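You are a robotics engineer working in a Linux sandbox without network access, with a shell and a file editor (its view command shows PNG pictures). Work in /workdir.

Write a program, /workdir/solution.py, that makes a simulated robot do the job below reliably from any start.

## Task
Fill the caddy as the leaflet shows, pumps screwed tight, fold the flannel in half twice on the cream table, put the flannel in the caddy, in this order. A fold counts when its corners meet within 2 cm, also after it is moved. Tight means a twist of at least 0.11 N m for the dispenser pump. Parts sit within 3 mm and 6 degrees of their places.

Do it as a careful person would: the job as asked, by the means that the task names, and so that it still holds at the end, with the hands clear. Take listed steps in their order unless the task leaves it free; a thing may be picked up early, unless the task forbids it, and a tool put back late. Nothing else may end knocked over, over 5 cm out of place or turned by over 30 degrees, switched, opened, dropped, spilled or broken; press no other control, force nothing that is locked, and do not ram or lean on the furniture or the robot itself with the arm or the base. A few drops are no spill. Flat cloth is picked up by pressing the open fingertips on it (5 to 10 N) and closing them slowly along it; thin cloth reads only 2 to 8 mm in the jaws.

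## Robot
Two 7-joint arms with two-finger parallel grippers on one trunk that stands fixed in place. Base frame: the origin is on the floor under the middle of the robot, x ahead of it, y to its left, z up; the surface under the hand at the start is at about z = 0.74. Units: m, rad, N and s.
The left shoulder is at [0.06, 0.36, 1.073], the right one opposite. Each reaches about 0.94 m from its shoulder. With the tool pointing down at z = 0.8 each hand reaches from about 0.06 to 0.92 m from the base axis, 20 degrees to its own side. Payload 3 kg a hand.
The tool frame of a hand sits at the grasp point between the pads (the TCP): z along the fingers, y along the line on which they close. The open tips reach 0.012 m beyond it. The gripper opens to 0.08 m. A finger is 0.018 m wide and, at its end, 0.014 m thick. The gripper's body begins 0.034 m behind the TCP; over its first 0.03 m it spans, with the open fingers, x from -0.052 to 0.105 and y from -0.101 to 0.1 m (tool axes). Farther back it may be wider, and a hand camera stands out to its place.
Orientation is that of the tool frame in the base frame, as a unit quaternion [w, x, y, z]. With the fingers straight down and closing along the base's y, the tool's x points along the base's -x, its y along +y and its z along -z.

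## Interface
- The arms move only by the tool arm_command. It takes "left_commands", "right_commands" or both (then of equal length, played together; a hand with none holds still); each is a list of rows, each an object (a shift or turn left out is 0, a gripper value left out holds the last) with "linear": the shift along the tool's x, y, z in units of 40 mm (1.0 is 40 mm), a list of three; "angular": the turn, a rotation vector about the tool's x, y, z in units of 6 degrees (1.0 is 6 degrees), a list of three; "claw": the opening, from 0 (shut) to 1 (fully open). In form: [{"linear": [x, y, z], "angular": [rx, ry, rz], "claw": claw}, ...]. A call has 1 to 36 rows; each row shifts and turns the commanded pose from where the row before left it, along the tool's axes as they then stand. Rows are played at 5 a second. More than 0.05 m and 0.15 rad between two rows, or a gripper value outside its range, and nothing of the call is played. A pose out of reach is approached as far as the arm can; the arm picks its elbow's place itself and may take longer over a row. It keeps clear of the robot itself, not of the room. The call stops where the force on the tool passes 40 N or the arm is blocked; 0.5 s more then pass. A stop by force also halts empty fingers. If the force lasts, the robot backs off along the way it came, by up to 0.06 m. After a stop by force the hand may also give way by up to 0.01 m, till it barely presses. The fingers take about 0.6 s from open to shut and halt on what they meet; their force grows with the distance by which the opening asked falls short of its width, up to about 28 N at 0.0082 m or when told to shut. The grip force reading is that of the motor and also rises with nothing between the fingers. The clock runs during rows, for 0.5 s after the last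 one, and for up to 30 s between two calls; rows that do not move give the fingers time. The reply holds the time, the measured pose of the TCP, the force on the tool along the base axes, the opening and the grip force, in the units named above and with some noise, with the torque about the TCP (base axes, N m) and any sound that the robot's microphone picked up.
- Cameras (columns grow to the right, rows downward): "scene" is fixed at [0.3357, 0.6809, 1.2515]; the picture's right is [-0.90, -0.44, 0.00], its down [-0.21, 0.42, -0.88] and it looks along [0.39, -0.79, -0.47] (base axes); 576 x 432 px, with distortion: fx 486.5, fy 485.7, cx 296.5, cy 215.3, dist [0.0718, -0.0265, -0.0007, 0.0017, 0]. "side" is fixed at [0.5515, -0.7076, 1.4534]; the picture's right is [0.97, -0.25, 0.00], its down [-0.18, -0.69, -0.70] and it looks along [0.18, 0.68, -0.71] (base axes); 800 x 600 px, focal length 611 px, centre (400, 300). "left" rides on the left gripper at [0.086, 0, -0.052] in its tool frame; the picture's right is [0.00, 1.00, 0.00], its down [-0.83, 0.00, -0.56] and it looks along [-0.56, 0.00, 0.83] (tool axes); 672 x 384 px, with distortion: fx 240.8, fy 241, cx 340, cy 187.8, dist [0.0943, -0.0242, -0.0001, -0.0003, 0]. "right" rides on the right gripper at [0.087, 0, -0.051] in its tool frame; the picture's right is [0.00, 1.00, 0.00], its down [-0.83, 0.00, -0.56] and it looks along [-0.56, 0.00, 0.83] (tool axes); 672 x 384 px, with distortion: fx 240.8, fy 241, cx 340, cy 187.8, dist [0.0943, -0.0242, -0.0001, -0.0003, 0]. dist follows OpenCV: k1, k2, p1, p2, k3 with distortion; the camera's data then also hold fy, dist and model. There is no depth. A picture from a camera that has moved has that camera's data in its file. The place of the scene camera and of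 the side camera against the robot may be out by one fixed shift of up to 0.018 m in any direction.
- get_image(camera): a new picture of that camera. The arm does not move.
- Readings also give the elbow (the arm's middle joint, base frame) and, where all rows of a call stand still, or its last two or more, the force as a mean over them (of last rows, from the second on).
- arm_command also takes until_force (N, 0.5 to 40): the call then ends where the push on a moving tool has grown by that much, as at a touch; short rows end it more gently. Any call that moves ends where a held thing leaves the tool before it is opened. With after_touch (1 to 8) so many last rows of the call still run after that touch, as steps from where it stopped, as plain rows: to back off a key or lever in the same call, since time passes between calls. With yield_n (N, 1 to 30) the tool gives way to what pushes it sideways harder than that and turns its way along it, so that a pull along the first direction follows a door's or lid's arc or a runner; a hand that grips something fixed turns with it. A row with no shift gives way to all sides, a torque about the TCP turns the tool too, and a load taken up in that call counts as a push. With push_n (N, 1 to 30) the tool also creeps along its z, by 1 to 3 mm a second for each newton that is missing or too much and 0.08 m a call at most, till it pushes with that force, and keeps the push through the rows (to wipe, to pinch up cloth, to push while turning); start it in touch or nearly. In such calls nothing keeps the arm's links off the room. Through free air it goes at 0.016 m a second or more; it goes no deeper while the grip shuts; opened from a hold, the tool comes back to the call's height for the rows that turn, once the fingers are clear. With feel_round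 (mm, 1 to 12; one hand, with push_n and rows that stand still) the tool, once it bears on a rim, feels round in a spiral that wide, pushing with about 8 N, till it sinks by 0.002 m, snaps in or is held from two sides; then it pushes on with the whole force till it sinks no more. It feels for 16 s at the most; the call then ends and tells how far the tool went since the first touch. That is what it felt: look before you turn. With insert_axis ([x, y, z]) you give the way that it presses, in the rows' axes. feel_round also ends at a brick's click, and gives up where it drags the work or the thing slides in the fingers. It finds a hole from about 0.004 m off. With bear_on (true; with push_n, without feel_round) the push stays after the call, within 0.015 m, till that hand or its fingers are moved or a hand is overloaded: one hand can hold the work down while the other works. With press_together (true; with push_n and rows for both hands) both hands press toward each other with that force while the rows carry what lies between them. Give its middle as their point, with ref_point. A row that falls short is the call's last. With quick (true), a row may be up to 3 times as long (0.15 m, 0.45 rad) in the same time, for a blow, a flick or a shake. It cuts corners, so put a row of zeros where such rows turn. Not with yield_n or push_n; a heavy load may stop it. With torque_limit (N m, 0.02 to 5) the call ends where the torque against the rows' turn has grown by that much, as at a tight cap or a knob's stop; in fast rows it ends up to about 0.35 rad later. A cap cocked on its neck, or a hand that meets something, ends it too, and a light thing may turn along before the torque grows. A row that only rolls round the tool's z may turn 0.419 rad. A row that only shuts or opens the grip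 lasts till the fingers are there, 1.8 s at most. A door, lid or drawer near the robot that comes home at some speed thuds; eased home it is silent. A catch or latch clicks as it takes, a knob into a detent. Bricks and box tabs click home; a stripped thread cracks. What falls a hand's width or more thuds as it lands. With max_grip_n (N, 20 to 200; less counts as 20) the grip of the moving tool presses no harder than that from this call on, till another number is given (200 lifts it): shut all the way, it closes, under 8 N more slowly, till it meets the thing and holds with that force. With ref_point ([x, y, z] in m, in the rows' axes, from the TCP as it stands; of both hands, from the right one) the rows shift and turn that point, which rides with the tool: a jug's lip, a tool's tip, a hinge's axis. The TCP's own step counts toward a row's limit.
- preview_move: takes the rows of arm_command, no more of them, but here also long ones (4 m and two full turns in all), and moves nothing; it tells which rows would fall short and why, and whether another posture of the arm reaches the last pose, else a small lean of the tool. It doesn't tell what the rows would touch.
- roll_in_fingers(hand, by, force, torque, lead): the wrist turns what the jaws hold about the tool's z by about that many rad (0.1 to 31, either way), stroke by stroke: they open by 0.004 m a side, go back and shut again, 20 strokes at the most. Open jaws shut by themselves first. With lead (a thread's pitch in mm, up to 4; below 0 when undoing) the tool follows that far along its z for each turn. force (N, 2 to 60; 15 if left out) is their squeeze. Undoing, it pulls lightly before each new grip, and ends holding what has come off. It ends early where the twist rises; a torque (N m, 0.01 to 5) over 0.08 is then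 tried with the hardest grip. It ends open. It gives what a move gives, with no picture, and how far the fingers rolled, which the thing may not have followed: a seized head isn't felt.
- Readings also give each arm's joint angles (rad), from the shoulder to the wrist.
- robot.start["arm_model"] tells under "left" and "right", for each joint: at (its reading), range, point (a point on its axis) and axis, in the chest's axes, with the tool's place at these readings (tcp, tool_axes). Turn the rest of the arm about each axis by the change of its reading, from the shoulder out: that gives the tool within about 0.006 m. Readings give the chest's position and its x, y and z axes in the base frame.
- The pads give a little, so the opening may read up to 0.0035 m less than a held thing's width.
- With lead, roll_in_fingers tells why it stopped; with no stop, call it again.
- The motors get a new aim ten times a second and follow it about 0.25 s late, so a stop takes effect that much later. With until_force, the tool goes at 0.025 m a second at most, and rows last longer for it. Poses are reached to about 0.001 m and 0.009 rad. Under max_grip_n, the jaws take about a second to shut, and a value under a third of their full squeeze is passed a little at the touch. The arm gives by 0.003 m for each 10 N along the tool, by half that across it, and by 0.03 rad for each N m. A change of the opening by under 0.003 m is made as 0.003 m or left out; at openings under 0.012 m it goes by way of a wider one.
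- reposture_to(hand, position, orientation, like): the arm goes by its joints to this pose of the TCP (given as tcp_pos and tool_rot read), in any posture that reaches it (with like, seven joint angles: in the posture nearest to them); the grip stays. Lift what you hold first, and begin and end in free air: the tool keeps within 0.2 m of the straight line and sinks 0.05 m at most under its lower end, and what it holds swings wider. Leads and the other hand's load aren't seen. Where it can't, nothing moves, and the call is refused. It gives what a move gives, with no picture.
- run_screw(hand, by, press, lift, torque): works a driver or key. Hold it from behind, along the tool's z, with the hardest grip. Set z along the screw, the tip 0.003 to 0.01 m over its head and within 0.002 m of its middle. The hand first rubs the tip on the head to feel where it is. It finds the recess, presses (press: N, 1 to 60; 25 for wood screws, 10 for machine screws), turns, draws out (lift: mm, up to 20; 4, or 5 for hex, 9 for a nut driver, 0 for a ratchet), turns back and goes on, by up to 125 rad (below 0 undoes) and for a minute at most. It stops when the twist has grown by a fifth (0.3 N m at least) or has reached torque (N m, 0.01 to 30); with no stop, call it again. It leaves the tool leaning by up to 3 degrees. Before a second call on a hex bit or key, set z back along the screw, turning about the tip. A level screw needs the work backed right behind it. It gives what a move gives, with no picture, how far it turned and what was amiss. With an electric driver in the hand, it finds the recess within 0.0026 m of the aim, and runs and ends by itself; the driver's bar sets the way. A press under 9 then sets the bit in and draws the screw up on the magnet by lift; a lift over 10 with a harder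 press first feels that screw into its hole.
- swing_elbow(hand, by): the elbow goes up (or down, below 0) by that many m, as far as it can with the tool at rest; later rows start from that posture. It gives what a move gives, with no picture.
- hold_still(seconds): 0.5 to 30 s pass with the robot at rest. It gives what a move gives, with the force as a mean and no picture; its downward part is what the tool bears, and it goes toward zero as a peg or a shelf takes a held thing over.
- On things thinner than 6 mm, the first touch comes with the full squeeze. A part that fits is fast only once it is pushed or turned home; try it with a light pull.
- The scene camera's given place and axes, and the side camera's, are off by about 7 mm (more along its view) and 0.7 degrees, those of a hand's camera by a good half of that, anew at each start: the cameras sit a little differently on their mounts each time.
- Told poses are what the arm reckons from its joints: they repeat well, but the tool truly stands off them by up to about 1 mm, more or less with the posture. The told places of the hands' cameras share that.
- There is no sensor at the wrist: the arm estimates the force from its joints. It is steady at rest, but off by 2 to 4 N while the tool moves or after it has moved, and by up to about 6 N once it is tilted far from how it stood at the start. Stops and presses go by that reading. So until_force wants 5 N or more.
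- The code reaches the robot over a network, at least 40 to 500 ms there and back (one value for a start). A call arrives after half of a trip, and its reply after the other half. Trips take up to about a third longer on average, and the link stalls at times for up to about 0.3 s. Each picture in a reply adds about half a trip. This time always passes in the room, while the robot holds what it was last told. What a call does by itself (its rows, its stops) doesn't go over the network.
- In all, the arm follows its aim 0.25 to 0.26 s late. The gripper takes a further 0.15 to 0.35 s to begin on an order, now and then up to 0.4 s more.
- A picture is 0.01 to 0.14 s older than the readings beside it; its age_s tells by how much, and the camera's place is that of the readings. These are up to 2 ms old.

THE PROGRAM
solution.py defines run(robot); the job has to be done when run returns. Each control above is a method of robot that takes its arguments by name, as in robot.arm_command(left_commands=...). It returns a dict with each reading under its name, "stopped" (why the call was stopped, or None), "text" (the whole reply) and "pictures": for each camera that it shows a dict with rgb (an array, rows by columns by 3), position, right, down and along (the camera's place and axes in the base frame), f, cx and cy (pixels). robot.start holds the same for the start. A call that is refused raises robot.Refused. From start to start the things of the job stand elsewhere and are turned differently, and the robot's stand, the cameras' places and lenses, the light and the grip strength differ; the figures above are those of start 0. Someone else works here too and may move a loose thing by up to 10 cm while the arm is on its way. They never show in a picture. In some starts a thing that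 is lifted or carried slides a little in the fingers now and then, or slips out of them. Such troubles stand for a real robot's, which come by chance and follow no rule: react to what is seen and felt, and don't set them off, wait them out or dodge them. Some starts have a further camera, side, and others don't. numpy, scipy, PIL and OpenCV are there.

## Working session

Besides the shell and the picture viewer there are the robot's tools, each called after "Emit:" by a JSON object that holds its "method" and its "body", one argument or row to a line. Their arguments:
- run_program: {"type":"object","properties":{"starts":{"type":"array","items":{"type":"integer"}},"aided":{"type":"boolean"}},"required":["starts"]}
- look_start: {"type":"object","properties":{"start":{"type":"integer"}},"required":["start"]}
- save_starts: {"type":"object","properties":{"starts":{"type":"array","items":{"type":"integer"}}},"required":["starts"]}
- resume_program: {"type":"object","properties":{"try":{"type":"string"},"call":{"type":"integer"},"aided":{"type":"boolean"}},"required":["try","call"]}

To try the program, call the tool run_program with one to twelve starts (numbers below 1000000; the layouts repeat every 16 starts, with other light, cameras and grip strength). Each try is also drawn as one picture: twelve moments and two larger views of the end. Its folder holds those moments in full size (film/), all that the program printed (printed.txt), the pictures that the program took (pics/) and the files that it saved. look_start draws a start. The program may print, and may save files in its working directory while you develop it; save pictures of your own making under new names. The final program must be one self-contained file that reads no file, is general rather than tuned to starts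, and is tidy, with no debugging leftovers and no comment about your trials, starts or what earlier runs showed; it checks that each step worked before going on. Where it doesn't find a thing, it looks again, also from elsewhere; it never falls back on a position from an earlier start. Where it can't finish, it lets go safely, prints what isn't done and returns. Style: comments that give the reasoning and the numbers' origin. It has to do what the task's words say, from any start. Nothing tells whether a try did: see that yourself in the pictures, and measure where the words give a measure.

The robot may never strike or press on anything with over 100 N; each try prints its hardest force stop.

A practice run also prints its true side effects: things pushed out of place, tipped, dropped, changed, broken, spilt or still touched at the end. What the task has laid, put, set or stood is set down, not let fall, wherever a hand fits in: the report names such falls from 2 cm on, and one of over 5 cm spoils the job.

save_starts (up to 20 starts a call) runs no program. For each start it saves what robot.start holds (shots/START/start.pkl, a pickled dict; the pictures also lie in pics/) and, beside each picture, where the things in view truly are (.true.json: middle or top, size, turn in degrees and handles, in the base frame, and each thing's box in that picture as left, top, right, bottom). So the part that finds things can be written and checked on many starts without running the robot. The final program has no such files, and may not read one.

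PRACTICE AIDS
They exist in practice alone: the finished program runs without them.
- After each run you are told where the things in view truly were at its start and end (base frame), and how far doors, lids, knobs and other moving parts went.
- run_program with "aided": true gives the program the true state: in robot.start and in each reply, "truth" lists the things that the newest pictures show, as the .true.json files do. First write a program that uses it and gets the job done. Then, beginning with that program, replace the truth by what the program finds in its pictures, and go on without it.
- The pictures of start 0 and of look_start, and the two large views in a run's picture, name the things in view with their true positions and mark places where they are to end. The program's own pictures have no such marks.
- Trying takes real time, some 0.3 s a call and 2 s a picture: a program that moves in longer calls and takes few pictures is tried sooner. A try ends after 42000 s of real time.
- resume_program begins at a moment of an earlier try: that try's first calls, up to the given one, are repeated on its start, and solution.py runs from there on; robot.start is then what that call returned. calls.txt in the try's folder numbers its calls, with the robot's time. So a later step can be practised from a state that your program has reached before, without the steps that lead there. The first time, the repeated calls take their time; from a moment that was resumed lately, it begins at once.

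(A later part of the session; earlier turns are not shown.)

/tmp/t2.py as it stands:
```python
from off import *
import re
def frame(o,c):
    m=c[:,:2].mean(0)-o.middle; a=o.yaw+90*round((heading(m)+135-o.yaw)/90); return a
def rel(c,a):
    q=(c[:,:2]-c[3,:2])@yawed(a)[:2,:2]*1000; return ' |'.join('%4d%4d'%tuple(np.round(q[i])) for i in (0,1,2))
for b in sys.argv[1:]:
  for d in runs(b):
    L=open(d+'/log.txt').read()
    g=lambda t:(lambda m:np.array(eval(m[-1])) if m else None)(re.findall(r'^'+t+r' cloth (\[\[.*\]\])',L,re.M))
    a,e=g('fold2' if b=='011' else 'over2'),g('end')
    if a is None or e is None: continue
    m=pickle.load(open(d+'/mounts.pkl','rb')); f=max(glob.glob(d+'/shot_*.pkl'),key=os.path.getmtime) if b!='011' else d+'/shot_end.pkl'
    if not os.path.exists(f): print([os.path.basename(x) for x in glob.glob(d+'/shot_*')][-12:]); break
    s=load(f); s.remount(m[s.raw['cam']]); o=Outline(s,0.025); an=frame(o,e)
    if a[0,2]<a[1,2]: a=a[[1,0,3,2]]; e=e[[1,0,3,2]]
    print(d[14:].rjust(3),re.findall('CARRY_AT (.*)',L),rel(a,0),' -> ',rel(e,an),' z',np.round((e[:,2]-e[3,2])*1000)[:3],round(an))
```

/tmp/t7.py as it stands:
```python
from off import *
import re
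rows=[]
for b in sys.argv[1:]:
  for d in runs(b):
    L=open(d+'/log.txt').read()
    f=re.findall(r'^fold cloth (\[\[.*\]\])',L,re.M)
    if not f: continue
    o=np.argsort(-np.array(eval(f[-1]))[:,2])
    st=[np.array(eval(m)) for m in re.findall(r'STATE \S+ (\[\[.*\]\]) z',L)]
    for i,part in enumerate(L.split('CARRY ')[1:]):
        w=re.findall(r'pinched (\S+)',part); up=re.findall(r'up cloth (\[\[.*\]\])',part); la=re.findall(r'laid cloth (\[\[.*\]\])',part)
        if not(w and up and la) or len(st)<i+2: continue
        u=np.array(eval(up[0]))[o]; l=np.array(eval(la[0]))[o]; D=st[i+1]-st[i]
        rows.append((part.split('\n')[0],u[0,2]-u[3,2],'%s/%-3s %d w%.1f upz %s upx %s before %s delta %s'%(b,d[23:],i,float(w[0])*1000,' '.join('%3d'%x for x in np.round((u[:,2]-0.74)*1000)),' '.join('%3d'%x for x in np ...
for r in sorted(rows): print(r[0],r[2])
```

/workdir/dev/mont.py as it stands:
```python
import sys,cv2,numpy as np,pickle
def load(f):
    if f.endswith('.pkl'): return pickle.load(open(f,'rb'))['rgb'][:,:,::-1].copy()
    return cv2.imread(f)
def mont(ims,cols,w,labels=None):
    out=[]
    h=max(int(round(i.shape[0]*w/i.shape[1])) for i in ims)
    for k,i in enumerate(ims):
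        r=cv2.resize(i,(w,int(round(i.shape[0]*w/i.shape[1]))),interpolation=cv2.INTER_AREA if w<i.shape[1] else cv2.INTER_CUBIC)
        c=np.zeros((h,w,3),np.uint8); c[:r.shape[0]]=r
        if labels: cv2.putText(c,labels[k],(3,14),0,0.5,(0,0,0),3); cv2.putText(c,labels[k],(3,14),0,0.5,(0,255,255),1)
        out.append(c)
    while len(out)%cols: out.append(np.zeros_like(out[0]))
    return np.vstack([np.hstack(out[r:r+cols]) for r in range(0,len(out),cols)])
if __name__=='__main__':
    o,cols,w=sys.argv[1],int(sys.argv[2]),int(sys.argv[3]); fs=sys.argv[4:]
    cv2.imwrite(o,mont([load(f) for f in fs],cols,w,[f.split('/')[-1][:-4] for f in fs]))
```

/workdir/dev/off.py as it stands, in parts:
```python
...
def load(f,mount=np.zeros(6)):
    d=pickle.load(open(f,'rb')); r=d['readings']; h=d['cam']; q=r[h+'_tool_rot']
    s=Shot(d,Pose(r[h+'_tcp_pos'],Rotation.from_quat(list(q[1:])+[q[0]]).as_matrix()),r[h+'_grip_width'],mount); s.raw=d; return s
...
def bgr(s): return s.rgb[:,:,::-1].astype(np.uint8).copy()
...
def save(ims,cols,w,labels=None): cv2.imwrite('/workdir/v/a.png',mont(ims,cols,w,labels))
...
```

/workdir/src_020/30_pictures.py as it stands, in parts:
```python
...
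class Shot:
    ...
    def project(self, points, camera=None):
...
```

```bash
cd /workdir; ls runs | sed 's/_start.*//' | sort | uniq -c | tr '\n' ' '; echo; ./py /tmp/t7.py 021 022 023 024 025 026 027 028 029 2>&1 | cut -c1-170
```

```text
      1 002       1 003       4 004       8 005       8 006      12 007      12 008      12 009      12 010      12 011       2 012       2 013       1 014       2 015       1 016      12 017      12 018       1 019      12 020      12 023      12 024      12 025      12 026      12 027      12 028      12 029 
{'depth': 0.04} 026/21  1 w14.8 upz  36  40  33  29 upx   9   9   9 before  -8   4   8 delta    3   3 |   4   3 |  -3   3
{'depth': 0.04} 027/21  1 w19.1 upz  37  40  33  24 upx   9   9   2 before -12  -1   2 delta   10   2 |   9   1 |   6   0
{'depth': 0.04} 024/48  1 w16.0 upz  46  34  39  27 upx   4   4   3 before  -9 -10   8 delta    4   6 |   3   4 |  -1   4
{'depth': 0.04} 026/16  1 w15.2 upz  42  41  35  21 upx  -2   3   2 before -10   1   5 delta    9   4 |   7   3 |   1   2
{'depth': 0.04} 026/0   0 w15.3 upz  49  42  31  26 upx -11 -14  -3 before  -2   1   3 delta   -3   8 |  -2   6 |  -1   5
{'depth': 0.04} 024/4   1 w16.2 upz  53  32  36  25 upx   0  -2   3 before  -3 -11   6 delta    3   0 |   5  -3 |   4   0
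{'depth': 0.04} 026/36  1 w18.5 upz  48  44  33  20 upx  14   5   3 before  -6   3   7 delta    3   5 |   3   4 |  -3   5
{'depth': 0.04} 025/0   0 w14.3 upz  50  37  28  21 upx -15 -15  -1 before   2   0  -1 delta   10  -8 |  10  -5 |   4  -6
{'depth': 0.04} 026/5   0 w14.3 upz  52  41  29  20 upx  -6  -6  -1 before  -1   3   2 delta   -8   3 |  -5   3 |   1   0
{'depth': 0.04} 027/16  1 w17.8 upz  53  53  43  17 upx  -4   6   2 before  -9   8  10 delta    7   0 |   1   2 |  -3   1
{'depth': 0.04} 025/32  0 w12.9 upz  66  33  30  28 upx -13 -14  -1 before   2   0   2 delta    3   6 |   7   5 |  10  -4
{'depth': 0.04} 025/53  1 w12.3 upz  68  65  36  28 upx   0  -5  -3 before   8   8   5 delta    3 -14 |  -1 -10 |  -2  -6
{'depth': 0.04} 026/53  1 w13.4 upz  68  42  42  27 upx  13  -4   2 before  -3   0   5 delta    3   7 |   3   7 |   1   5
{'depth': 0.04} 027/4   1 w15.8 upz  72  42  43  30 upx   5  -6   1 before   2  -2   5 delta    6   3 |   5  -1 |   1   1
{'depth': 0.04} 027/52  0 w13.4 upz  63  36  32  21 upx  -1   4  -5 before   6   1  -1 delta    3   5 |   7   2 |  14   0
{'depth': 0.04} 027/37  0 w13.5 upz  66  42  33  23 upx   9  -3  -1 before   6  -1  -3 delta   -5   3 |  -1   2 |   0   1
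{'depth': 0.04} 026/4   1 w14.7 upz  68  47  34  24 upx   1 -12  -8 before   6   7   4 delta    3  -3 |   0  -7 |   3  -8
{'depth': 0.04} 027/53  1 w13.0 upz  67  37  30  23 upx   7  -8  -3 before   2   0  -3 delta    0  -1 |  -1  -5 |   4  -5
{'depth': 0.04} 025/52  0 w12.6 upz  65  68  24  20 upx  -9   0 -13 before   2  12   1 delta   -9   4 |  -1   0 |   1  -1
{'depth': 0.04} 027/32  0 w12.5 upz  67  61  37  22 upx   9  17   2 before  -8   6   0 delta    1  -2 |   2  -1 |   7   1
{'depth': 0.04} 027/48  1 w15.2 upz  67  38  30  22 upx  -1 -10  -3 before   1   0   0 delta    2   0 |   0  -3 |   3  -2
{'depth': 0.04} 025/4   1 w16.5 upz  72  31  39  26 upx  10  -6  -1 before -12 -14   4 delta    6   1 |   6   1 |   5  -2
{'depth': 0.04} 024/20  0 w13.9 upz  73  65  40  26 upx  25  15  -3 before   1   5   5 delta    7  -8 |   0  -2 |  -2   2
{'depth': 0.04} 026/32  0 w12.6 upz  73  68  39  26 upx  48  16  -3 before   3   5   5 delta   11  -3 |   4   0 |   0   0
{'depth': 0.04} 025/16  1 w15.6 upz  71  38  32  24 upx  12   0  11 before   7   1   6 delta    3  -1 |   3   1 |   1  -2
{'depth': 0.04} 025/5   0 w14.0 upz  73  42  37  25 upx   6  -3   2 before  -2  -2   2 delta    0   5 |  -2   6 |   7  -1
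{'depth': 0.04} 026/20  0 w13.4 upz  74  67  43  25 upx   6  11   3 before  -1   6  -1 delta   -9   0 |   2   0 |   5   3
{'depth': 0.04} 025/48  1 w14.4 upz  70  42  28  21 upx  -2 -13  -3 before   4   5  -1 delta    3   1 |   2   5 |   8  -2
{'depth': 0.04} 026/48  1 w11.4 upz  68  52  51  19 upx  -2  -2  -8 before  -7   8   2 delta    3  -3 |   2  -4 |   2  -3
{'depth': 0.04} 024/5   0 w11.5 upz  69  64  52  19 upx   2  -5  -2 before  -1  -5   6 delta   -2   1 |  -5   0 |   1   2
{'depth': 0.04} 025/21  1 w14.0 upz  70  37  26  20 upx  -7 -15  -3 before  -6  -8  -8 delta    8  -2 |   9  -1 |   5  -3
{'depth': 0.04} 027/20  0 w11.0 upz  67  56  52  17 upx  26  13   1 before  -2  10   4 delta   -4   0 |  -4   0 |   0   0
{'depth': 0.04} 026/37  0 w12.5 upz  75  68  28  24 upx   5   9  -3 before   5  10   1 delta    1   1 |  -1   1 |   4  -3
{'depth': 0.04} 027/36  1 w15.0 upz  74  35  44  23 upx  26  -5   2 before   4  -9   6 delta   13  -3 |   5   3 |   4   1
{'depth': 0.04} 024/53  1 w10.3 upz  71  62  46  19 upx  30   7   4 before  11  12  30 delta   -6 -26 | -11 -16 | -19 -12
{'depth': 0.04} 025/20  0 w14.1 upz  68  57  32  16 upx  23  15   5 before   0   7  -1 delta   10  -1 |   2   3 |   9  -1
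{'depth': 0.04} 025/36  1 w13.5 upz  71  67  33  19 upx  11  -7   2 before   4   4   2 delta    8   2 |   7   2 |   9  -3
{'depth': 0.04} 027/5   0 w13.5 upz  75  40  34  22 upx  27  -4   0 before   2   3   6 delta   11  -6 |   7  -5 |   1   0
{'depth': 0.04} 026/52  0 w12.8 upz  74  40  29  20 upx   4 -13  -3 before   1   1   0 delta    2  -2 |   3  -5 |   5  -5
{'depth': 0.04} 024/16  1 w15.0 upz  80  35  41  25 upx  20  -5  -1 before  -4  -9  10 delta   -3   6 |   1   7 |  -4   5
{'depth': 0.04} 024/52  0 w10.9 upz  75  67  53  20 upx  22  20   9 before   4   6  14 delta    3   2 |   0   1 |   5   1
{'depth': 0.04} 024/37  0 w12.7 upz  72  36  32  17 upx  40  -2  -2 before   3   4   9 delta    0   0 |  -7   5 |  -6   5
{'depth': 0.04} 027/0   0 w11.5 upz  72  66  50  16 upx -12 -10 -18 before   2   9  10 delta  -12   7 |  -8   5 |  -8   2
{'depth': 0.04} 024/32  0 w11.4 upz  73  63  54  16 upx  10   3   3 before   1   2  11 delta   -5   2 | -11   3 |  -4   0
{'depth': 0.04} 024/36  1 w13.8 upz  72  27  37  15 upx  42  -2  -3 before   3   0  16 delta   -6   4 |  -7   3 |  -7   1
{'depth': 0.04} 024/21  1 w11.3 upz  78  66  46  20 upx  20  18  15 before   2   8  27 delta    1  -2 |  -1   1 |   0   0
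{'depth': 0.04} 024/0   0 w13.9 upz  77  41  35  18 upx  11  -5   8 before   5   2  10 delta  -12   4 | -12   5 |  -4   1
{'depth': 0.058} 028/52  1 w13.4 upz  36  45  38  28 upx   5   6   3 before -10   5   4 delta    4   0 |   2  -2 |   4  -3
{'depth': 0.058} 027/21  0 w14.8 upz  42  51  41  31 upx   9  11   2 before  -7   8   3 delta   -5   2 |  -9   3 |  -1   0
{'depth': 0.058} 028/4   1 w15.4 upz  37  40  36  26 upx  -4  -3   4 before -11  -1   4 delta   -2   7 |   1   2 |  -2   2
{'depth': 0.058} 026/20  1 w14.1 upz  37  46  35  25 upx   0  -3   1 before -10   8   4 delta    0   6 |  -4   1 |  -1  -1
{'depth': 0.058} 027/20  1 w14.7 upz  34  40  31  22 upx   7   5   4 before  -6   6   4 delta   -8   5 |  -3   1 |  -1   2
{'depth': 0.058} 027/0   1 w14.3 upz  40  42  36  25 upx  -5  -5   0 before -10   1   2 delta    0   3 |   3   2 |   4  -1
{'depth': 0.058} 028/32  1 w13.7 upz  47  49  42  32 upx   0  -1   0 before  -5   4   8 delta   -5   9 |  -3   5 |  -3   2
{'depth': 0.058} 026/5   1 w13.5 upz  40  37  32  23 upx  -1  -3   1 before  -9  -2   3 delta   -3   2 |   1  -5 |   2  -2
{'depth': 0.058} 028/36  1 w14.6 upz  38  50  29  21 upx  -9 -10  -2 before -13   5  -1 delta    2   5 |   1   2 |   4  -5
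{'depth': 0.058} 028/0   1 w14.9 upz  51  47  43  32 upx  -1  -1   5 before  -1   8   4 delta    4   1 |   0   4 |   5   1
{'depth': 0.058} 028/53  1 w14.0 upz  38  37  30  18 upx   2   0   9 before  -9   0   7 delta   -1   4 |   2   0 |  -2   2
{'depth': 0.058} 027/32  1 w14.0 upz  44  48  37  23 upx   7   1   1 before  -7   8   7 delta   -2   2 |  -3  -2 |  -2  -1
{'depth': 0.058} 025/52  1 w13.9 upz  44  56  35  22 upx   1   3  -5 before  -7  11   2 delta   -4   3 |  -4   1 |   0  -3
{'depth': 0.058} 026/0   1 w15.1 upz  38  33  28  16 upx  -6  -8  -1 before  -5  -1   2 delta    0   3 |   3   3 |   1   3
{'depth': 0.058} 026/4   0 w15.8 upz  51  47  37  27 upx  -3  -6   0 before   0   0   0 delta    6  -1 |   7  -3 |   4  -4
{'depth': 0.058} 028/37  1 w13.8 upz  46  49  38  22 upx  -1   4  -5 before  -2  19   4 delta   -8   8 |  -7   7 |   0   0
{'depth': 0.058} 028/5   1 w14.5 upz  52  38  35  28 upx  -2  -8   4 before  -2  -3   8 delta   -1   1 |   0   1 |   1  -1
{'depth': 0.058} 024/0   1 w15.1 upz  57  36  39  32 upx   1  -6   3 before  -7 -10   6 delta   -3   7 |  -4   5 |  -1   4
{'depth': 0.058} 026/21  0 w14.4 upz  48  45  33  23 upx   9   9  11 before  -2   5   6 delta   -6   4 |  -1   0 |   2  -2
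{'depth': 0.058} 026/36  0 w14.3 upz  51  45  33  25 upx   5   7   2 before   0   4   0 delta   -6   1 |  -1   1 |   7   0
{'depth': 0.058} 028/53  0 w14.0 upz  49  38  27  21 upx -12 -12  -3 before   0   2   5 delta   -9   1 |  -2  -1 |   2  -3
{'depth': 0.058} 026/52  1 w13.9 upz  55  43  37  26 upx  -3  -5   1 before   3   4   5 delta    1  -2 |   0  -2 |  -4   0
{'depth': 0.058} 028/16  1 w14.0 upz  61  49  45  29 upx   7 -14  -4 before   2   0  16 delta   -3  12 |  -5   5 |  -8   6
{'depth': 0.058} 028/16  0 w14.0 upz  64  46  43  31 upx   4  -6   2 before  -1   3   5 delta    3 -24 |  -3  -6 |  11 -13
{'depth': 0.058} 024/5   1 w13.5 upz  73  42  43  36 upx  21  -6   3 before  -3 -10   7 delta   -2   1 |  -5   7 |   1   1
{'depth': 0.058} 028/5   0 w13.5 upz  70  36  34  30 upx  16  -7   3 before   1   1   5 delta   -3   1 |  -4   5 |   3   1
{'depth': 0.058} 029/20  0 w14.1 upz  62  45  36  22 upx  10   1  -6 before   0  -7  -1 delta  -14  10 |  -9   0 | -11   2
{'depth': 0.058} 025/32  1 w16.3 upz  68  39  35  26 upx   5 -11   1 before   5   7  12 delta   -6 -25 | -11 -23 |  -8 -20
{'depth': 0.058} 027/36  0 w14.7 upz  79  49  47  36 upx  62   0   5 before  13   1   0 delta   -9  -9 | -10   4 |   6  -4
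{'depth': 0.058} 027/53  0 w13.2 upz  71  45  33  27 upx  21   2   0 before  12   3  -2 delta  -10 -11 |  -3  -6 |  -1  -4
{'depth': 0.058} 024/53  0 w11.7 upz  70  60  39  25 upx  13   5   5 before  -1   2  15 delta   12  -2 |  10   0 |  15  -2
{'depth': 0.058} 027/4   0 w14.1 upz  71  69  37  26 upx  56  32  -5 before   3   5   7 delta   -1   3 |  -7   6 |  -2   2
{'depth': 0.058} 028/21  1 w14.0 upz  69  57  38  24 upx  -5 -12  -5 before   4   9   6 delta   -1   2 |  -2   4 |   0   0
{'depth': 0.058} 029/21  0 w13.7 upz  64  61  26  19 upx   9   2  -4 before   3   1   1 delta  -25   8 | -12  -3 | -11   0
{'depth': 0.058} 029/32  0 w12.1 upz  67  61  26  22 upx  12   1  -6 before  -1   0   3 delta   -9   2 |  -1  -3 |  -2  -6
{'depth': 0.058} 028/4   0 w14.7 upz  75  47  41  29 upx   6  -5   0 before   1   5   2 delta  -12   3 |  -6   4 |   2   2
{'depth': 0.058} 024/37  1 w12.5 upz  80  70  40  33 upx  46  24   5 before   3  -3   3 delta    1  -2 |  12  -8 |  12  -7
{'depth': 0.058} 026/48  0 w13.9 upz  76  61  37  29 upx  11   1   0 before  -2   6  -1 delta   -5  -3 |   2  -6 |   3  -2
{'depth': 0.058} 028/48  0 w14.1 upz  79  68  41  32 upx  36  30  -1 before   5  11   0 delta    9  -1 |   4   1 |   5   3
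{'depth': 0.058} 024/52  1 w14.1 upz  58  46  42  11 upx   9   8  13 before   7   6  19 delta   -1   5 |   9   4 |  11  -1
{'depth': 0.058} 028/0   0 w13.2 upz  72  61  35  25 upx   0  10  -2 before   2  10   2 delta   -3   5 |  -2   7 |   2   2
{'depth': 0.058} 028/32  0 w12.3 upz  78  74  49  30 upx  22  15   2 before  -2   7   2 delta   -3   0 |  -3   0 |   6  -4
{'depth': 0.058} 028/48  1 w13.5 upz  79  72  41  31 upx  49  32   0 before  14  15   5 delta    3  -2 |  -2  -3 |   1  -4
{'depth': 0.058} 027/48  0 w14.8 upz  68  41  30  20 upx  24   2   2 before  -1  -2  -4 delta    2  -1 |   2  -1 |   4  -3
{'depth': 0.058} 028/37  0 w12.7 upz  70  68  28  22 upx -13  -3 -14 before   0  13   0 delta   -2  -3 |   6  -6 |   4  -7
{'depth': 0.058} 029/36  0 w14.6 upz  72  71  23  24 upx  19   4  -8 before   0   5   5 delta   -7   0 |   2  -3 |   6  -7
{'depth': 0.058} 029/52  0 w12.2 upz  70  66  29  22 upx  10   6  -4 before   3   7   0 delta  -14   7 | -15  -1 |  -9  -5
{'depth': 0.058} 024/4   0 w15.0 upz  80  38  33  29 upx  47   1   1 before   1  -3   7 delta   -4   3 |  -8   4 |  -1   0
{'depth': 0.058} 025/48  0 w14.1 upz  74  62  27  21 upx  16   1  -3 before  -1   3  -3 delta    5  -3 |   2  -4 |   2  -6
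{'depth': 0.058} 027/5   1 w13.0 upz  77  54  25  23 upx  15  -6  -7 before  13  10   7 delta  -25  10 | -18   6 | -19   4
{'depth': 0.058} 028/20  0 w15.2 upz  77  47  32  23 upx  37  -6  -7 before  15  11   0 delta   -2  -5 |  -7   4 |   2   3
{'depth': 0.058} 025/5   1 w14.0 upz  83  36  35  28 upx  38  -2   1 before  -2  -4   9 delta   -3   2 |  -3   0 |   0  -1
{'depth': 0.058} 028/20  1 w15.0 upz  78  46  32  23 upx  36 -10  -4 before  13   4   2 delta    5  -9 |  -1  -3 |   0  -3
{'depth': 0.058} 028/52  0 w11.5 upz  74  67  40  19 upx  24  18  -2 before  -3   7   3 delta   -7   1 |  -2  -1 |   1  -1
{'depth': 0.058} 025/16  0 w14.0 upz  83  43  35  27 upx  31   3  12 before   2   1   3 delta    5   1 |   0   3 |   3   0
{'depth': 0.058} 025/20  1 w13.0 upz  81  72  34  25 upx  33   6  -1 before  10   9   8 delta   -8   1 |  -7   0 | -10  -1
{'depth': 0.058} 025/36  0 w14.2 upz  80  72  37  24 upx  26  22   3 before   2   6  -1 delta    2   1 |  -2   2 |   3   2
{'depth': 0.058} 025/53  0 w13.3 upz  84  59  34  27 upx  18 -10  -1 before   2   6   2 delta    6   2 |   2   1 |   3  -1
{'depth': 0.058} 027/16  0 w11.2 upz  74  57  41  17 upx  14   1  -4 before   1   8   8 delta  -10  -2 |   0  -6 |   2  -6
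{'depth': 0.058} 026/32  1 w12.3 upz  71  64  24  14 upx  65  22  -3 before  14   9   5 delta    2  -4 |  -1  -3 |   3  -6
{'depth': 0.058} 025/0   1 w13.4 upz  79  36  24  20 upx  13 -24  -5 before  12  10   3 delta    3  12 |   1  12 |   4  10
{'depth': 0.058} 028/36  0 w13.5 upz  77  67  27  18 upx  12   8   0 before   6  11   1 delta  -19  10 |  -6   5 |  -2   8
{'depth': 0.058} 024/32  1 w11.1 upz  67  60  35   8 upx  22   7   8 before  -4  -9   7 delta    0  -2 |  -1   0 |   5  -5
{'depth': 0.058} 025/21  0 w14.0 upz  85  48  31  25 upx  34 -11  -5 before   0   0  -4 delta   -6   5 |  -8   5 |  -4   4
{'depth': 0.058} 026/53  0 w12.1 upz  77  68  45  17 upx  83  53  14 before   1   4   7 delta   -4   1 |  -4   1 |  -2   2
{'depth': 0.058} 024/20  1 w11.2 upz  70  55  31  10 upx  33  21   0 before   8   5   3 delta  -12   7 |   0   4 |   6  -3
{'depth': 0.058} 025/4   0 w15.2 upz  88  41  37  27 upx  21 -10   1 before  -1  -3   3 delta  -11   6 | -11   6 |   1   2
{'depth': 0.058} 027/52  1 w12.6 upz  69  61  28   8 upx  30  20   3 before   9   8  13 delta    9 -14 |   8 -11 |   0  -6
{'depth': 0.058} 024/21  0 w11.3 upz  79  71  40  17 upx  33  25  10 before   3   4  13 delta   -1  -6 |   4  -6 |  14  -6
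{'depth': 0.058} 026/37  1 w12.7 upz  81  51  27  19 upx  38 -13  -6 before   6   9   5 delta    7   3 |   3   3 |  -1   4
{'depth': 0.058} 027/37  1 w16.4 upz  74  30  19  12 upx  29   0  -2 before   1  -2  -3 delta  -14   9 |  -8   3 |  -8   2
{'depth': 0.058} 029/5   0 w11.0 upz  74  45  36  12 upx  29   7  -4 before   6  16   9 delta  -15   6 |  -7  -1 |  -2  -1
{'depth': 0.058} 024/36  0 w11.2 upz  79  73  50  16 upx  27  16  11 before   2  -2  13 delta    1   2 |   2   2 |   3   0
{'depth': 0.058} 029/37  0 w14.6 upz  80  68  32  17 upx  29  32  -4 before  -1   9   4 delta   -9   2 |  -3  -6 |   0  -8
{'depth': 0.058} 029/4   0 w14.2 upz  82  68  24  18 upx  45  42  -2 before   6  11   3 delta   -4   3 |   2  -4 |  -2  -3
{'depth': 0.058} 028/21  0 w13.3 upz  86  70  32  21 upx  26  18  -3 before   4   8   1 delta    0  -5 |   1  -2 |   5  -2
{'depth': 0.058} 029/16  0 w11.0 upz  87  58  48  21 upx  37  11   2 before   7  12   9 delta   -6  -3 |   5  -9 |   5  -9
{'depth': 0.058} 024/48  0 w13.7 upz  88  48  48  20 upx  69  14  18 before  -2   0   9 delta   -7   0 | -10   1 |  -1  -5
{'depth': 0.058} 026/16  0 w12.0 upz  83  62  44  15 upx  24   8   3 before   0   2   6 delta  -10   2 |  -1  -2 |  -1  -2
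{'depth': 0.058} 024/16  0 w12.6 upz  82  35  25  11 upx  48  -2  -4 before   3  -3  10 delta   -7  -1 |  -6  -6 |   0  -3
```

```bash
cd /workdir; ./py /tmp/t2.py 020 019 2>&1 | tail -30; diff <(sed -n '/def lay_in_tray/,/def check_in_tray/p' src_020/80_flannel.py) <(sed -n '/def lay_in_tray/,/def check_in_tray/p' src/80_flannel.py)
```

```text
020_start112 ['0.058']    3  -4 |   8 -20 |   5 -11  ->    -9   4 |   6 -18 |   2  -7  z [16. 12.  5.] 4
020_start114 ['0.045']    1  -1 |   4 -17 |   2  -8  ->    -2   1 |   6 -17 |   3 -10  z [18.  9.  3.] -27
020_start115 ['0.058']    1  -4 |   3 -13 |   7 -12  ->    -9  -1 |  -5  -9 |   4 -12  z [17.  8.  4.] -3
020_start120 ['0.045']    2   1 |   5 -15 |   2 -10  ->    -3   4 |   3 -12 |   4  -9  z [18.  8.  3.] -19
020_start121 ['0.058']    2  -6 |   5 -23 |   4  -9  ->     6  -1 |   7 -19 |   6  -8  z [21.  7.  3.] 21
020_start122 ['0.07']    2  -3 |   6 -19 |   5 -11  ->     6  -4 |   7 -23 |   4 -11  z [21. 14.  5.] -1
020_start123 ['0.045']    0   1 |   4 -15 |   4  -9  ->   -11  12 |   2  -8 |   5  -4  z [17.  9.  3.] -16
```

```bash
cd /workdir; ls runs/029_start21 | grep -v shot_0 | head -30; ls runs/028_start21 | grep -v shot_0 | head -30; for r in 028_start21 029_start21; do grep -A12 -m1 '^CARRY' runs/$r/log.txt | cut -c1-200; done
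```

```text
calls.txt
film
film.png
log.txt
mounts.pkl
pics
printed.txt
rows.txt
shot_fold.pkl
shot_t0_x.pkl
shot_t0c.pkl
shot_t0l.pkl
shot_t0p.pkl
solution.py
calls.txt
film
film.png
log.txt
mounts.pkl
pics
printed.txt
rows.txt
shot_fold.pkl
shot_t0_x.pkl
shot_t0c.pkl
shot_t0l.pkl
shot_t0p.pkl
shot_t1_x.pkl
shot_t1c.pkl
shot_t1l.pkl
shot_t1p.pkl
solution.py
CARRY {'depth': 0.058}
#82 shot t0c right
#88 shot t0p right
  pinched 0.0133
  up cloth [[0.68, -0.005, 0.826], [0.672, -0.026, 0.81], [0.651, -0.004, 0.772], [0.654, 0.001, 0.761]] open 0.2 top 0.826 #88 t=156.6
#92 shot t0l right
  laid cloth [[0.689, 0.024, 0.816], [0.687, 0.011, 0.805], [0.655, 0.03, 0.77], [0.656, 0.035, 0.758]] open 0.2 top 0.816 #92 t=168.0
#96 shot t0_x left
t0_x cloth [[0.607, 0.017, 0.763], [0.611, 0.008, 0.749], [0.61, 0.029, 0.748], [0.605, 0.037, 0.743]] open 0.27 top 0.782 #96 t=176.2
STATE t0_x [[4, -20], [9, -28], [6, -7]] z [20, 6, 5] gap 30 yaw -6 sides [0.14  0.148] [0.68  0.077] t 176.2
CARRY {'depth': 0.058}
#99 shot t1c right
#105 shot t1p right
CARRY {'depth': 0.058}
#125 shot t0c right
#131 shot t0p right
  pinched 0.0137
  up cloth [[0.622, 0.01, 0.759], [0.631, 0.001, 0.804], [0.624, 0.012, 0.801], [0.618, 0.011, 0.766]] open 0.2 top 0.814 #131 t=246.2
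#135 shot t0l right
  laid cloth [[0.643, 0.025, 0.752], [0.664, 0.019, 0.805], [0.654, 0.027, 0.802], [0.638, 0.029, 0.767]] open 0.19 top 0.812 #135 t=257.4
#139 shot t0_x left
t0_x cloth [[0.628, 0.008, 0.743], [0.606, 0.017, 0.758], [0.617, 0.015, 0.754], [0.618, 0.009, 0.748]] open 0.26 top 0.785 #139 t=266.7
STATE t0_x [[-22, 9], [-11, 7], [-10, 1]] z [15, 11, 5] gap 24 yaw 0 sides [0.143 0.145] [0.68 0.08] t 266.7
```

```bash
cd /workdir; cat src/50_motion.py src/45_outline.py
```

```text
# ---------------------------------------------------------------------------------------------
# Moving the arms
# ---------------------------------------------------------------------------------------------
WIDE = 0.08                          # the gripper's full opening
TIP = 0.012                          # how far the fingertips reach beyond the TCP
ROW_SHIFT, ROW_TURN = 0.048, 8.0     # just under a row's limits of 0.05 m and 0.15 rad
EYE, EYE_AXIS = np.array([0.086, 0.0, -0.052]), unit([-0.56, 0.0, 0.83])
EYE_TILT = 34.0                      # the angle between the camera's axis and the fingers
# The hand above the fingers: its slim body, the box on its back and the camera on its stalk.
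HAND_BODY = np.vstack([shell([-0.032, -0.103, -0.09], [0.032, 0.103, -0.034]),
                       shell([-0.052, -0.045, -0.11], [-0.032, 0.045, -0.05]),
                       shell([0.04, -0.02, -0.09], [0.106, 0.02, -0.034])])
CRUISE = TABLE + 0.15                # over all that stands on the table: a fitted pump is 0.135 high


@functools.lru_cache(maxsize=32)
def gripper(opening):
    """Points all over the hand, in the tool's frame. Above the pads the fingers splay outward."""
    y = opening / 2
    finger = np.vstack([shell([-0.009, y, -0.012], [0.009, y + 0.015, TIP]),
                        shell([-0.012, y + 0.005, -0.034], [0.012, y + 0.026, -0.012])])
    return np.vstack([finger, finger * [1, -1, 1], HAND_BODY])


def viewpoint(target, yaw, tilt, distance, roll=0.0):
    """The hand's pose that has its camera look at the target along `yaw`, `tilt` off the vertical."""
    R = tool(yaw, tilt - EYE_TILT)
    sight = R @ EYE_AXIS
    R = rotation(sight * math.radians(roll)) @ R
    return Pose(target - distance * sight - R @ EYE, R)


class Hand:
    """One arm with its gripper and camera, as last read."""

    def __init__(self, arms, name):
        self.arms, self.name = arms, name
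        start = arms.robot.start
        self.shoulder = np.add(start['chest position'], start['arm_model'][name]['point'][1])
        self.mount, self.cream = np.zeros(6), None
        self.read(start)

    def read(self, reply):
        w, x, y, z = reply[self.name + '_tool_rot']
        self.pose = Pose(reply[self.name + '_tcp_pos'], Rotation.from_quat([x, y, z, w]).as_matrix())
        self.aim = self.pose
        self.width = reply[self.name + '_grip_width']
        self.force = np.array(reply[self.name + '_contact_force'])

    def outward(self, p):
        return heading(np.subtract(p[:2], self.shoulder[:2]))

    def stretch(self, pose):
        """From shoulder to wrist. By arm_model the wrist is 0.207 behind the TCP and 0.088 aside."""
        z = pose.R[:, 2]
        arm = pose.p - 0.207 * z - self.shoulder
        return math.hypot(arm @ z, np.linalg.norm(arm - (arm @ z) * z) - 0.088)

    def twist(self, pose):
        """The hand's yaw against the arm, which is what the last joint has to give."""
        z = pose.R[:, 2]
        upright = rotation(np.cross(z, -UP) / np.sinc(math.acos(np.clip(-z[2], -1, 1)) / math.pi)) @ pose.R
        return wrap(heading(-upright[:, 0]) - self.outward(pose.p))

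    def reaches(self, pose):
        # The elbow's stop leaves 0.70 m to the wrist. The last joint gives 119 degrees toward the
        # arm's own side and 209 the other way.
        inward = self.twist(pose) * -np.sign(self.shoulder[1])
        return self.stretch(pose) < 0.697 and -113 < inward < 150

    def leaning(self, p, yaw, toward=None, least=0.0):
        """The pose at p with the least lean that is within the arm's reach."""
        toward = self.outward(p) if toward is None else toward
        for lean in np.arange(least, 60.0, 2.0):
            pose = Pose(p, tool(yaw, lean, toward))
            if self.stretch(pose) < 0.695:
                break
        return pose

    def move(self, *poses, **options):
        return self.arms.move({self: poses}, **options)

    def route(self, start, end):
        """The poses that lead from one to the other; a wide turn must go the way the wrist can."""
        twists = self.twist(start), self.twist(end)
        middle = (start.p + end.p) / 2
        turn = [self.leaning(middle, self.outward(middle) + np.mean(twists))]
        return turn * int(np.ptp(twists) > 140) + [end]

    def overhead(self, pose):
        """The pose raised till the whole hand is at cruising height, as near as the arm reaches."""
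        pose = pose.shifted(UP * max(0.0, CRUISE - pose.points(gripper(WIDE))[:, 2].min()))
        while self.stretch(pose) > 0.695:
            pose = pose.shifted(at(towards(self.outward(pose.p)) * -0.003, 0.0))
        return pose

    def travel(self, pose, opening=WIDE):
        """Go up, across and down to a pose with the empty hand; the fingers move only once it is up."""
        up, over = self.overhead(self.pose), self.overhead(pose)
        if dist(up.p, self.pose.p) > 0.002:
            self.arms.insist(self.move(up))
        self.arms.insist(self.move(*self.route(up, over), pose, opening=opening, settle=1))

    def grip(self, opening):
        self.arms.grip([self], opening)

    def look(self):
        picture = self.arms.robot.get_image(camera=self.name)['pictures'][self.name]
        shot = Shot(picture, self.pose, self.width, self.mount, self.cream)
        self.cream = shot.cream if self.cream is None else self.cream
        return shot


class Arms:
    """Turns poses into rows of arm_command and keeps the readings."""

    def __init__(self, robot):
        self.robot, self.stopped = robot, None
        self.left, self.right = self.hands = Hand(self, 'left'), Hand(self, 'right')

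    def call(self, control, **arguments):
        reply = getattr(self.robot, control)(**arguments)
        self.stopped = reply.get('stopped')
        for hand in self.hands:
            hand.read(reply)
        return reply

    def play(self, paths, openings, pressing=False, **options):
        """Play one pose and one opening (or None) a row for each hand. Tells whether they arrived.

        Rows count from the commanded pose. In free air that is the measured one; a hand that
        is `pressing` stands off it by what the arm gives, so its aim is remembered.
        """
        for first in range(0, len(openings), 36):
            commands = {}
            for hand, path in paths.items():
                rows, before = [], hand.aim
                for pose, opening in zip(path[first:first + 36], openings[first:first + 36]):
                    row = {'linear': (before.local(pose.p) / 0.04).tolist(),
                           'angular': (rotvec(before.R.T @ pose.R) / math.radians(6)).tolist()}
                    rows.append(row if opening is None else {**row, 'claw': float(np.clip(opening / WIDE, 0, 1))})
                    before = pose
                commands[hand.name + '_commands'] = rows
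            ends = {hand: path[:first + 36][-1] for hand, path in paths.items()}
            self.call('arm_command', **commands, **options)
            if self.stopped or any(dist(hand.pose.p, end.p) > 0.009 or hand.pose.angle_to(end) > 5
                                   for hand, end in ends.items()):
                return False
            for hand, end in ends.items():
                hand.aim = end if pressing else hand.pose
        return True

    def move(self, routes, speed=0.24, turn=ROW_TURN, opening=None, settle=0, **options):
        """Go straight from pose to pose, all hands in step."""
        paths = {hand: [hand.aim] for hand in routes}
        for stage in zip(*routes.values()):
            legs = [(hand, path[-1], pose) for (hand, path), pose in zip(paths.items(), stage)]
            count = math.ceil(max(max(dist(a.p, b.p) / min(speed / 5, ROW_SHIFT), a.angle_to(b) / turn, 1e-6)
                                  for _, a, b in legs))
            for hand, a, b in legs:
                paths[hand] += [a.between(b, k / count) for k in range(1, count + 1)]
        paths = {hand: path[1:] + path[-1:] * settle for hand, path in paths.items()}
        return self.play(paths, [opening] * len(next(iter(paths.values()))), **options)

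    def insist(self, arrived):
        if not arrived:
            raise Trouble(self.stopped or 'an arm fell short of its aim')

    def grip(self, hands, opening):
        aims = [hand.aim for hand in hands]
        self.play({hand: [hand.aim] for hand in hands}, [opening])
        if not self.stopped:
            for hand, aim in zip(hands, aims):
                hand.aim = aim


# ---------------------------------------------------------------------------------------------
# The flannel's outline
# ---------------------------------------------------------------------------------------------
SIDE, LAYER = 0.277, 0.006      # the flannel's side and thickness, as measured
PITCH = 0.002                   # the spacing of an outline's points


class Outline:
    """The flannel's border on the table: points running anticlockwise, and which were really seen."""

    def __init__(self, shot, height=LAYER):
        found = blobs(grown(grown(shot.mask('pink'), 1), -1) & shot.table_mask(0.08), 400)
        if not found:
            raise Trouble('the flannel is not in view')
        uv = max(cv2.findContours(found[0].astype(np.uint8), cv2.RETR_EXTERNAL, cv2.CHAIN_APPROX_NONE)[0], key=len)[:, 0]
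        seen = shot.inside(uv) & ~grown(shot.fingers, 3)[uv[:, 1], uv[:, 0]]
        uv = sum(np.roll(uv, k, axis=0) for k in range(-2, 3)) / 5
        low, high = (shot.on_level(uv, z)[:, :2] for z in (TABLE, TABLE + height))
        if cv2.contourArea(low.astype(np.float32), oriented=True) < 0:
            low, high, seen = low[::-1], high[::-1], seen[::-1]
        # Of a side that faces the camera the foot is seen against the table, else the upper edge.
        along = np.roll(low, -4, axis=0) - np.roll(low, 4, axis=0)
        facing = (along[:, ::-1] * [1, -1] * (shot.camera.xy - low)).sum(1) > 0
        points = np.where(facing[:, None], low, high)
        way = np.r_[0, np.cumsum(np.linalg.norm(np.diff(points, axis=0), axis=1))]
        picks = np.searchsorted(way, np.arange(0, way[-1], PITCH))
        self.points, self.seen = points[picks], seen[picks]
        moments = cv2.moments(self.points.astype(np.float32) * 1000)
        self.area = moments['m00'] / 1e6
        self.middle = np.array([moments['m10'], moments['m01']]) / max(moments['m00'], 1e-6) / 1000
        _, sides, self.yaw = cv2.minAreaRect(self.points.astype(np.float32) * 1000)
        self.sides = np.sort(sides) / 1000

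    def stretch(self, start, first, last):
        """The points from `first` to `last` m along the border from the point with index `start`."""
        return self.points[(start + np.arange(round(first / PITCH), round(last / PITCH) + 1)) % len(self.points)]

    def farthest(self, angle):
        """The index of the point that lies farthest toward this heading."""
        return int(np.argmax(np.where(self.seen, self.points @ towards(angle), -np.inf)))

    def tips(self):
        """The border's points (index, angle, heading inward) where it bends by 55 degrees or more."""
        arms = [np.roll(self.points, k, axis=0) - self.points for k in (-15, 15)]
        ahead, behind = (np.degrees(np.arctan2(arm[:, 1], arm[:, 0])) for arm in arms)
        angles = np.where(self.seen, (behind - ahead) % 360, 360.0)
        sharpest = angles == np.min([np.roll(angles, k) for k in range(-15, 16)], axis=0)
        found = np.flatnonzero(sharpest & (angles > 35) & (angles < 125))
        return [(k, angles[k], ahead[k] + angles[k] / 2) for k in found]

    def corner(self, angle, reach=0.05):
        """The corner toward this heading, where the lines of its two hems cross, and how far the
        border is from being such a square corner (m)."""
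        start = self.farthest(angle)
        lines, fault = [], 0.0
        for run in (self.stretch(start, -reach, -0.008), self.stretch(start, 0.008, reach)):
            normal = np.linalg.svd(run - run.mean(0))[2][1]
            lines.append((normal, normal @ run.mean(0)))
            fault = max(fault, np.abs((run - run.mean(0)) @ normal).max())
        skew = abs(lines[0][0] @ lines[1][0])
        if skew > 0.6:
            return self.points[start], reach
        crossing = np.linalg.solve(*map(np.array, zip(*lines)))
        fault = max(fault, dist(crossing, self.points[start]) - 0.002, skew * reach / 2)
        return (crossing if fault < 0.006 else self.points[start]), fault

    def bow(self, first, last):
        """How far the border between two of its points strays from the straight line."""
        run = self.stretch(first, 0.0, (last - first) % len(self.points) * PITCH)
        return float(np.abs((run - run[0]) @ towards(heading(run[-1] - run[0]) + 90)).max())

    def edge_point(self, corner, direction, distance, outward):
        """The border's outermost point about so far from a corner along an edge."""
        offsets = self.points[self.seen] - corner
        near = offsets[np.abs(offsets @ direction - distance) < 0.015]
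        if not len(near):
            raise Trouble("the flannel's edge is not in view")
        return corner + direction * distance + outward * (near @ outward).max()


def lower_corner(shot, toward_crease, inward):
    """From a hand that holds a flap: the lower layer's corner on its side.

    The lower hem's foot is seen on the table. The flap's side stands in the upright plane through
    that line, so sight lines are cut with the plane and only those near the table are kept.
    """
    outline = Outline(shot, 0.0)
    u, v = towards(toward_crease), towards(inward)
    points = outline.points[outline.seen]
    corner = points[np.argmin(points @ (u + 3 * v))]
    along, across = (points - corner) @ u, (points - corner) @ v
    foot = (along > 0.02) & (along < 0.1) & (np.abs(across) < 0.025)
    if foot.sum() < 20:
        raise Trouble('the lower hem is not in view')
    slope, offset = np.polyfit(along[foot], across[foot], 1)
    u, v = unit(u + slope * v), unit(v - slope * u)
    eye = shot.camera.xy
    share = ((corner - eye) @ v + offset) / np.maximum((points - eye) @ v, 1e-3)
    cut = eye + (points - eye) * share[:, None]
    low = np.abs((shot.camera.p[2] - TABLE) * (1 - share)) < 0.008
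    return u * np.min((cut @ u)[low], initial=corner @ u + 0.02) + v * (corner @ v + offset)
```

```bash
cd /workdir; diff runs/028_start21/solution.py runs/029_start21/solution.py | grep -v '^---' | cut -c1-190 | head -150
```

```text
1657,1661c1657,1660
< # In the second fold the upper layer becomes the inner one, whose way round the bend is about so much
< # shorter. So it is laid with a wave that takes up this length, else its corners would stick out.
< SLACK = 0.021
< TURN = OFF = DX = 0.0
< DEPTH2 = 0.06
> # In the second fold the upper layer becomes the inner one, whose way round the bend is shorter by pi
> # times the layers' spacing. It is laid with a wave that takes up about that length, else its corner
> # would stick out by more than 2 cm.
> SLACK = 0.019
1707c1706
<         self.history = []       # where its middle lay before each step
>         self.steps = []         # what has been tried on it
1801a1801,1817
>     def lay_anew(self, outline):
>         """Lift the flannel by a tip, another each time, till it hangs, and lay it down away from the
>         robot. What hangs lowest is always a corner, and that ends nearest, ready to be dragged."""
>         hand = self.left
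>         spots = [(outline.points[k], inward, 1 if wrap(inward) > 0 else -1) for k, _, inward in outline.tips()]
>         spots.sort(key=lambda spot: dist(spot[0], hand.shoulder[:2]))
>         spots = [spot for spot in spots if hand.reaches(jaw(spot[0], TABLE, *spot[1:]))] or spots[:1]
>         if not spots:
>             raise Trouble('no corner of the flannel is in view')
>         point, inward, side = spots[(self.steps.count(self.lay_anew) - 1) % len(spots)]
>         hand.travel(hand.leaning(at(point, TABLE + 0.11), inward - 90 * side), 0.05)
>         self.pinch({hand: (point, inward, side)}, 1)
>         self.folds, self.last_y = 0, LINE + 0.1
>         way = ([0.62, LINE + 0.27, 1.1], [0.68, LINE + 0.2, 0.93], [0.74, LINE + 0.09, 0.82], [0.82, LINE - 0.03, 0.775])
>         self.carry([{hand: hand.pose.raised_to(CRUISE)}] + [{hand: hand.leaning(p, 0)} for p in way], speed=0.15)
>         self.open_up(0.06)
> 
1807,1809c1823,1826
<             tip = outline.points[k]
<             pose = Pose(at(tip + towards(inward) * 0.023, TABLE + 0.0135), tool(heading(outline.middle - tip) + 6))
<             options += [(angle + 400 * tip[0], tip, pose) for pose in (pose, pose.turned(180)) if hand.reaches(pose)][:1]
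>             tip, yaw = outline.points[k], heading(outline.middle - outline.points[k]) + 6
>             poses = [Pose(at(tip + towards(inward) * 0.023, TABLE + 0.0135 + slant * 1e-4), tool(yaw + turn, slant, yaw))
>                      for slant in range(0, 31, 5) for turn in (0, 180)]
>             options += [(angle + 400 * tip[0], tip, pose) for pose in poses if hand.reaches(pose)][:1]
1817c1834
<         hand.move(pose.raised_to(TABLE + 0.028), settle=1)
>         hand.move(pose.shifted(UP * 0.0145), settle=1)
1824c1841
<         way = ((tip[0] - 0.022, tip[1] - 0.005, -30), (0.645, LINE + 0.195, 30),
>         way = ((max(tip[0] - 0.022, 0.645), tip[1] - 0.005, -30), (0.645, LINE + 0.195, 30),
1827c1844
<         self.carry([{hand: Pose([x, y, TABLE + 0.025], tool(yaw))} for x, y, yaw in way], speed=0.15)
>         self.carry([{hand: hand.leaning([x, y, TABLE + 0.025], yaw)} for x, y, yaw in way], speed=0.15)
1862,1863c1879,1881
<     def spread(self, left, right):
<         half = self.take_hem(left, right) + 0.003
>     def spread(self, outline):
>         """Lay the flannel out flat, held by its near hem."""
>         half = self.take_hem(*near_hem(outline)) + 0.003
1869c1887
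<     def first_fold(self, left, right):
>     def first_fold(self, outline):
1872c1890
<         half = self.take_hem(left, right, SLACK) + 0.0015
>         half = self.take_hem(outline.corner(135)[0], outline.corner(-135)[0], SLACK) + 0.0015
1876d1893
<         # Once let go, the pinched hem falls 37 mm in front of the TCP.
1882,1883c1899,1902
<             x, y = (left + right) / 2 + towards(inward) * (0.037 + DX + short) - towards(inward + 90) * (SLACK / 2 + OFF)
<             self.carry([self.abreast(half - SLACK / 2, x, z, 0, y, inward + TURN)], speed=0.07, settle=1)
>             # Once let go, the pinched hem falls 37 mm in front of the TCP. The slack is given at the left
>             # end, which is folded next; that shift skews the flap by 3.5 degrees, so the hands turn against it.
>             x, y = (left + right) / 2 + towards(inward) * (0.037 + short) - towards(inward + 90) * (SLACK / 2 + 0.004)
>             self.carry([self.abreast(half - SLACK / 2, x, z, 0, y, inward - 3.5)], speed=0.07, settle=1)
1892,1893c1911
<         ahead, back, depth = towards(inward + 90), -towards(inward), DEPTH2
<         fall = PINCHES[2][0] - 0.0205
>         ahead, back, depth = towards(inward + 90), -towards(inward), 0.06
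1907c1925
<                     over(right + back * (fall + 0.022), 0.797)], speed=0.1, settle=1)
>                     over(right + back * 0.062, 0.797)], speed=0.1, settle=1)
1911,1912c1929,1930
<         self.carry([over(right + back * (fall + 0.003) + ahead * 0.002, 0.785)], speed=0.06, settle=1)
<         self.let_go({hand: inward + 180}, PINCHES[2][0] - 0.003, 0.7)
>         self.carry([over(right + back * 0.04 + ahead * 0.003, 0.785)], speed=0.06, settle=1)
>         self.let_go({hand: inward + 180}, 0.055, 0.7)
1915a1934,1946
>     def next_step(self, outline):
>         """The step that suits the flannel as it lies. Where one has not helped (a drag once, the
>         others twice running), it would not help again, and the flannel is laid anew."""
>         (left, left_fault), (right, right_fault) = outline.corner(135), outline.corner(-135)
>         if self.folds == 1:
>             step = self.second_fold
>         elif max(left_fault, right_fault) < 0.005 and 0.265 < dist(left, right) < 0.295 and outline.area > 0.055:
>             step = self.first_fold
>         else:
>             step = self.spread if near_hem(outline) else self.drag_out
>         runs = 1 if step == self.drag_out else 2
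>         return self.lay_anew if self.steps[-runs:] == [step] * runs else step
> 
1922d1952
<             (left, left_fault), (right, right_fault) = outline.corner(135), outline.corner(-135)
1926,1937c1956,1957
<             # What has failed twice on the flannel as it lies would fail again; dragging lays it anew.
<             self.history.append(outline.middle)
<             if len(self.history) > 2 and np.ptp(self.history[-3:], axis=0).max() < 0.002:
<                 self.drag_out(outline)
<             elif self.folds == 1:
<                 self.second_fold(outline)
<             elif max(left_fault, right_fault) < 0.005 and 0.265 < dist(left, right) < 0.295 and outline.area > 0.055:
<                 self.first_fold(left, right)
<             elif near_hem(outline):
<                 self.spread(*near_hem(outline))
<             else:
<                 self.drag_out(outline)
>             self.steps.append(self.next_step(outline))
>             self.steps[-1](outline)
2104a2125
> 
2105a2127,2134
> def scramble(A,F,rng,lift):
>     o=F.overview(); h=A.left
>     p=o.middle+rng.uniform(-0.04,0.04,2); p[0]=min(p[0],0.76); yaw=rng.uniform(-70,70)
>     pose=h.leaning(at(p,TABLE+0.014),yaw); h.travel(pose.raised_to(0.83),0.07)
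>     h.move(pose,speed=0.05,settle=1,until_force=12); h.grip(0.0); log('scramble width',h.width)
>     q=np.array([rng.uniform(0.68,0.76),rng.uniform(0.1,0.3)]); y2=rng.uniform(-80,80)
>     h.move(h.pose.raised_to(TABLE+lift),h.leaning(at(q,TABLE+lift),y2),h.leaning(at(q+[0,rng.uniform(-0.06,0.06)],TABLE+0.05),y2),speed=0.15); h.grip(0.06); F.folds=0
> class Enough(Exception): pass
2107,2109c2136,2137
<     global SLACK,TURN,OFF,DX,DEPTH2
<     globals()['S']=Spy(robot); A=Arms(S); sc=Scene(A.right); F=Folding(A,sc); t0=time.time(); k=STARTS.index(start_number()); out=[]
<     SLACK,OFF,TURN,DX=0.012,0.004,-3,-0.003; op,DEPTH2=[(0.058,0.038),(0.052,0.06),(0.072,0.06)][k%3]; PINCHES[2]=(op,)+PINCHES[2][1:]; log('SLACK','V%d'%(k%3))
>     globals()['S']=Spy(robot); A=Arms(S); sc=Scene(A.right); F=Folding(A,sc); t0=time.time(); k=STARTS.index(start_number()); out=[]; rng=np.random.default_rng(k+SEED)
>     log('SLACK','V%d'%(k%4))
2112,2121c2140,2154
<         f2=F.second_fold; F.second_fold=lambda o:(S.cloth('fold1'),f2(o))
<         retried(F.fold,F.put_down,2); o,yaw,g=state(F,'fold'); out.append(g)
<         for i in range(2):
<             kw=dict(depth=0.058); log('CARRY',kw)
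<             try: near(A,F,o,yaw,'t%d'%i,**kw)
<             except Trouble as e: log('  !',e); F.put_down(); F.folds=2
<             o,yaw,g=state(F,'t%d_x'%i); out.append(g)
<             if g>45: break
<     except Exception as e: log(traceback.format_exc()); print('EXC',str(e)[:80])
<     print(out,round(time.time()-t0),S.last['time'])
>         if k%4>=1: F.drag_out(F.overview())
>         if k%4>=2: F.spread(F.overview())
>         if k%4>=3: F.first_fold(F.overview())
>         scramble(A,F,rng,[0.3,0.12,0.25][k//4])
>         ns=F.next_step
>         def next_step(o):
>             st=ns(o); log('STEP',st.__name__,'shot',S.n); S.cloth('fold1' if st.__name__=='second_fold' else 'before')
>             if len(F.steps)>=14: raise Enough()
>             return st
>         F.next_step=next_step
```

```bash
cd /workdir; cat > /tmp/v1.py <<'E'
from off import *
ims=[];lab=[]
for k in (21,36,20,4):
    d=f'/workdir/runs/029_start{k}'
    for t in ('t0c','t0p','t0l','t0_x'):
        s=load(f'{d}/shot_{t}.pkl'); im=bgr(s)
        im=im[40:384,140:540] if t!='t0_x' else im
        if t=='t0_x':
            uv=s.project(np.array([[0.68,0.08,0.75]]))[0].astype(int); im=im[max(0,uv[1]-100):uv[1]+100,uv[0]-116:uv[0]+116]
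        ims.append(cv2.resize(im,(400,344),interpolation=cv2.INTER_CUBIC)); lab.append(f'{k} {t}')
save(ims,4,400,lab)
E
./py /tmp/v1.py
```

```text
(no output)
```

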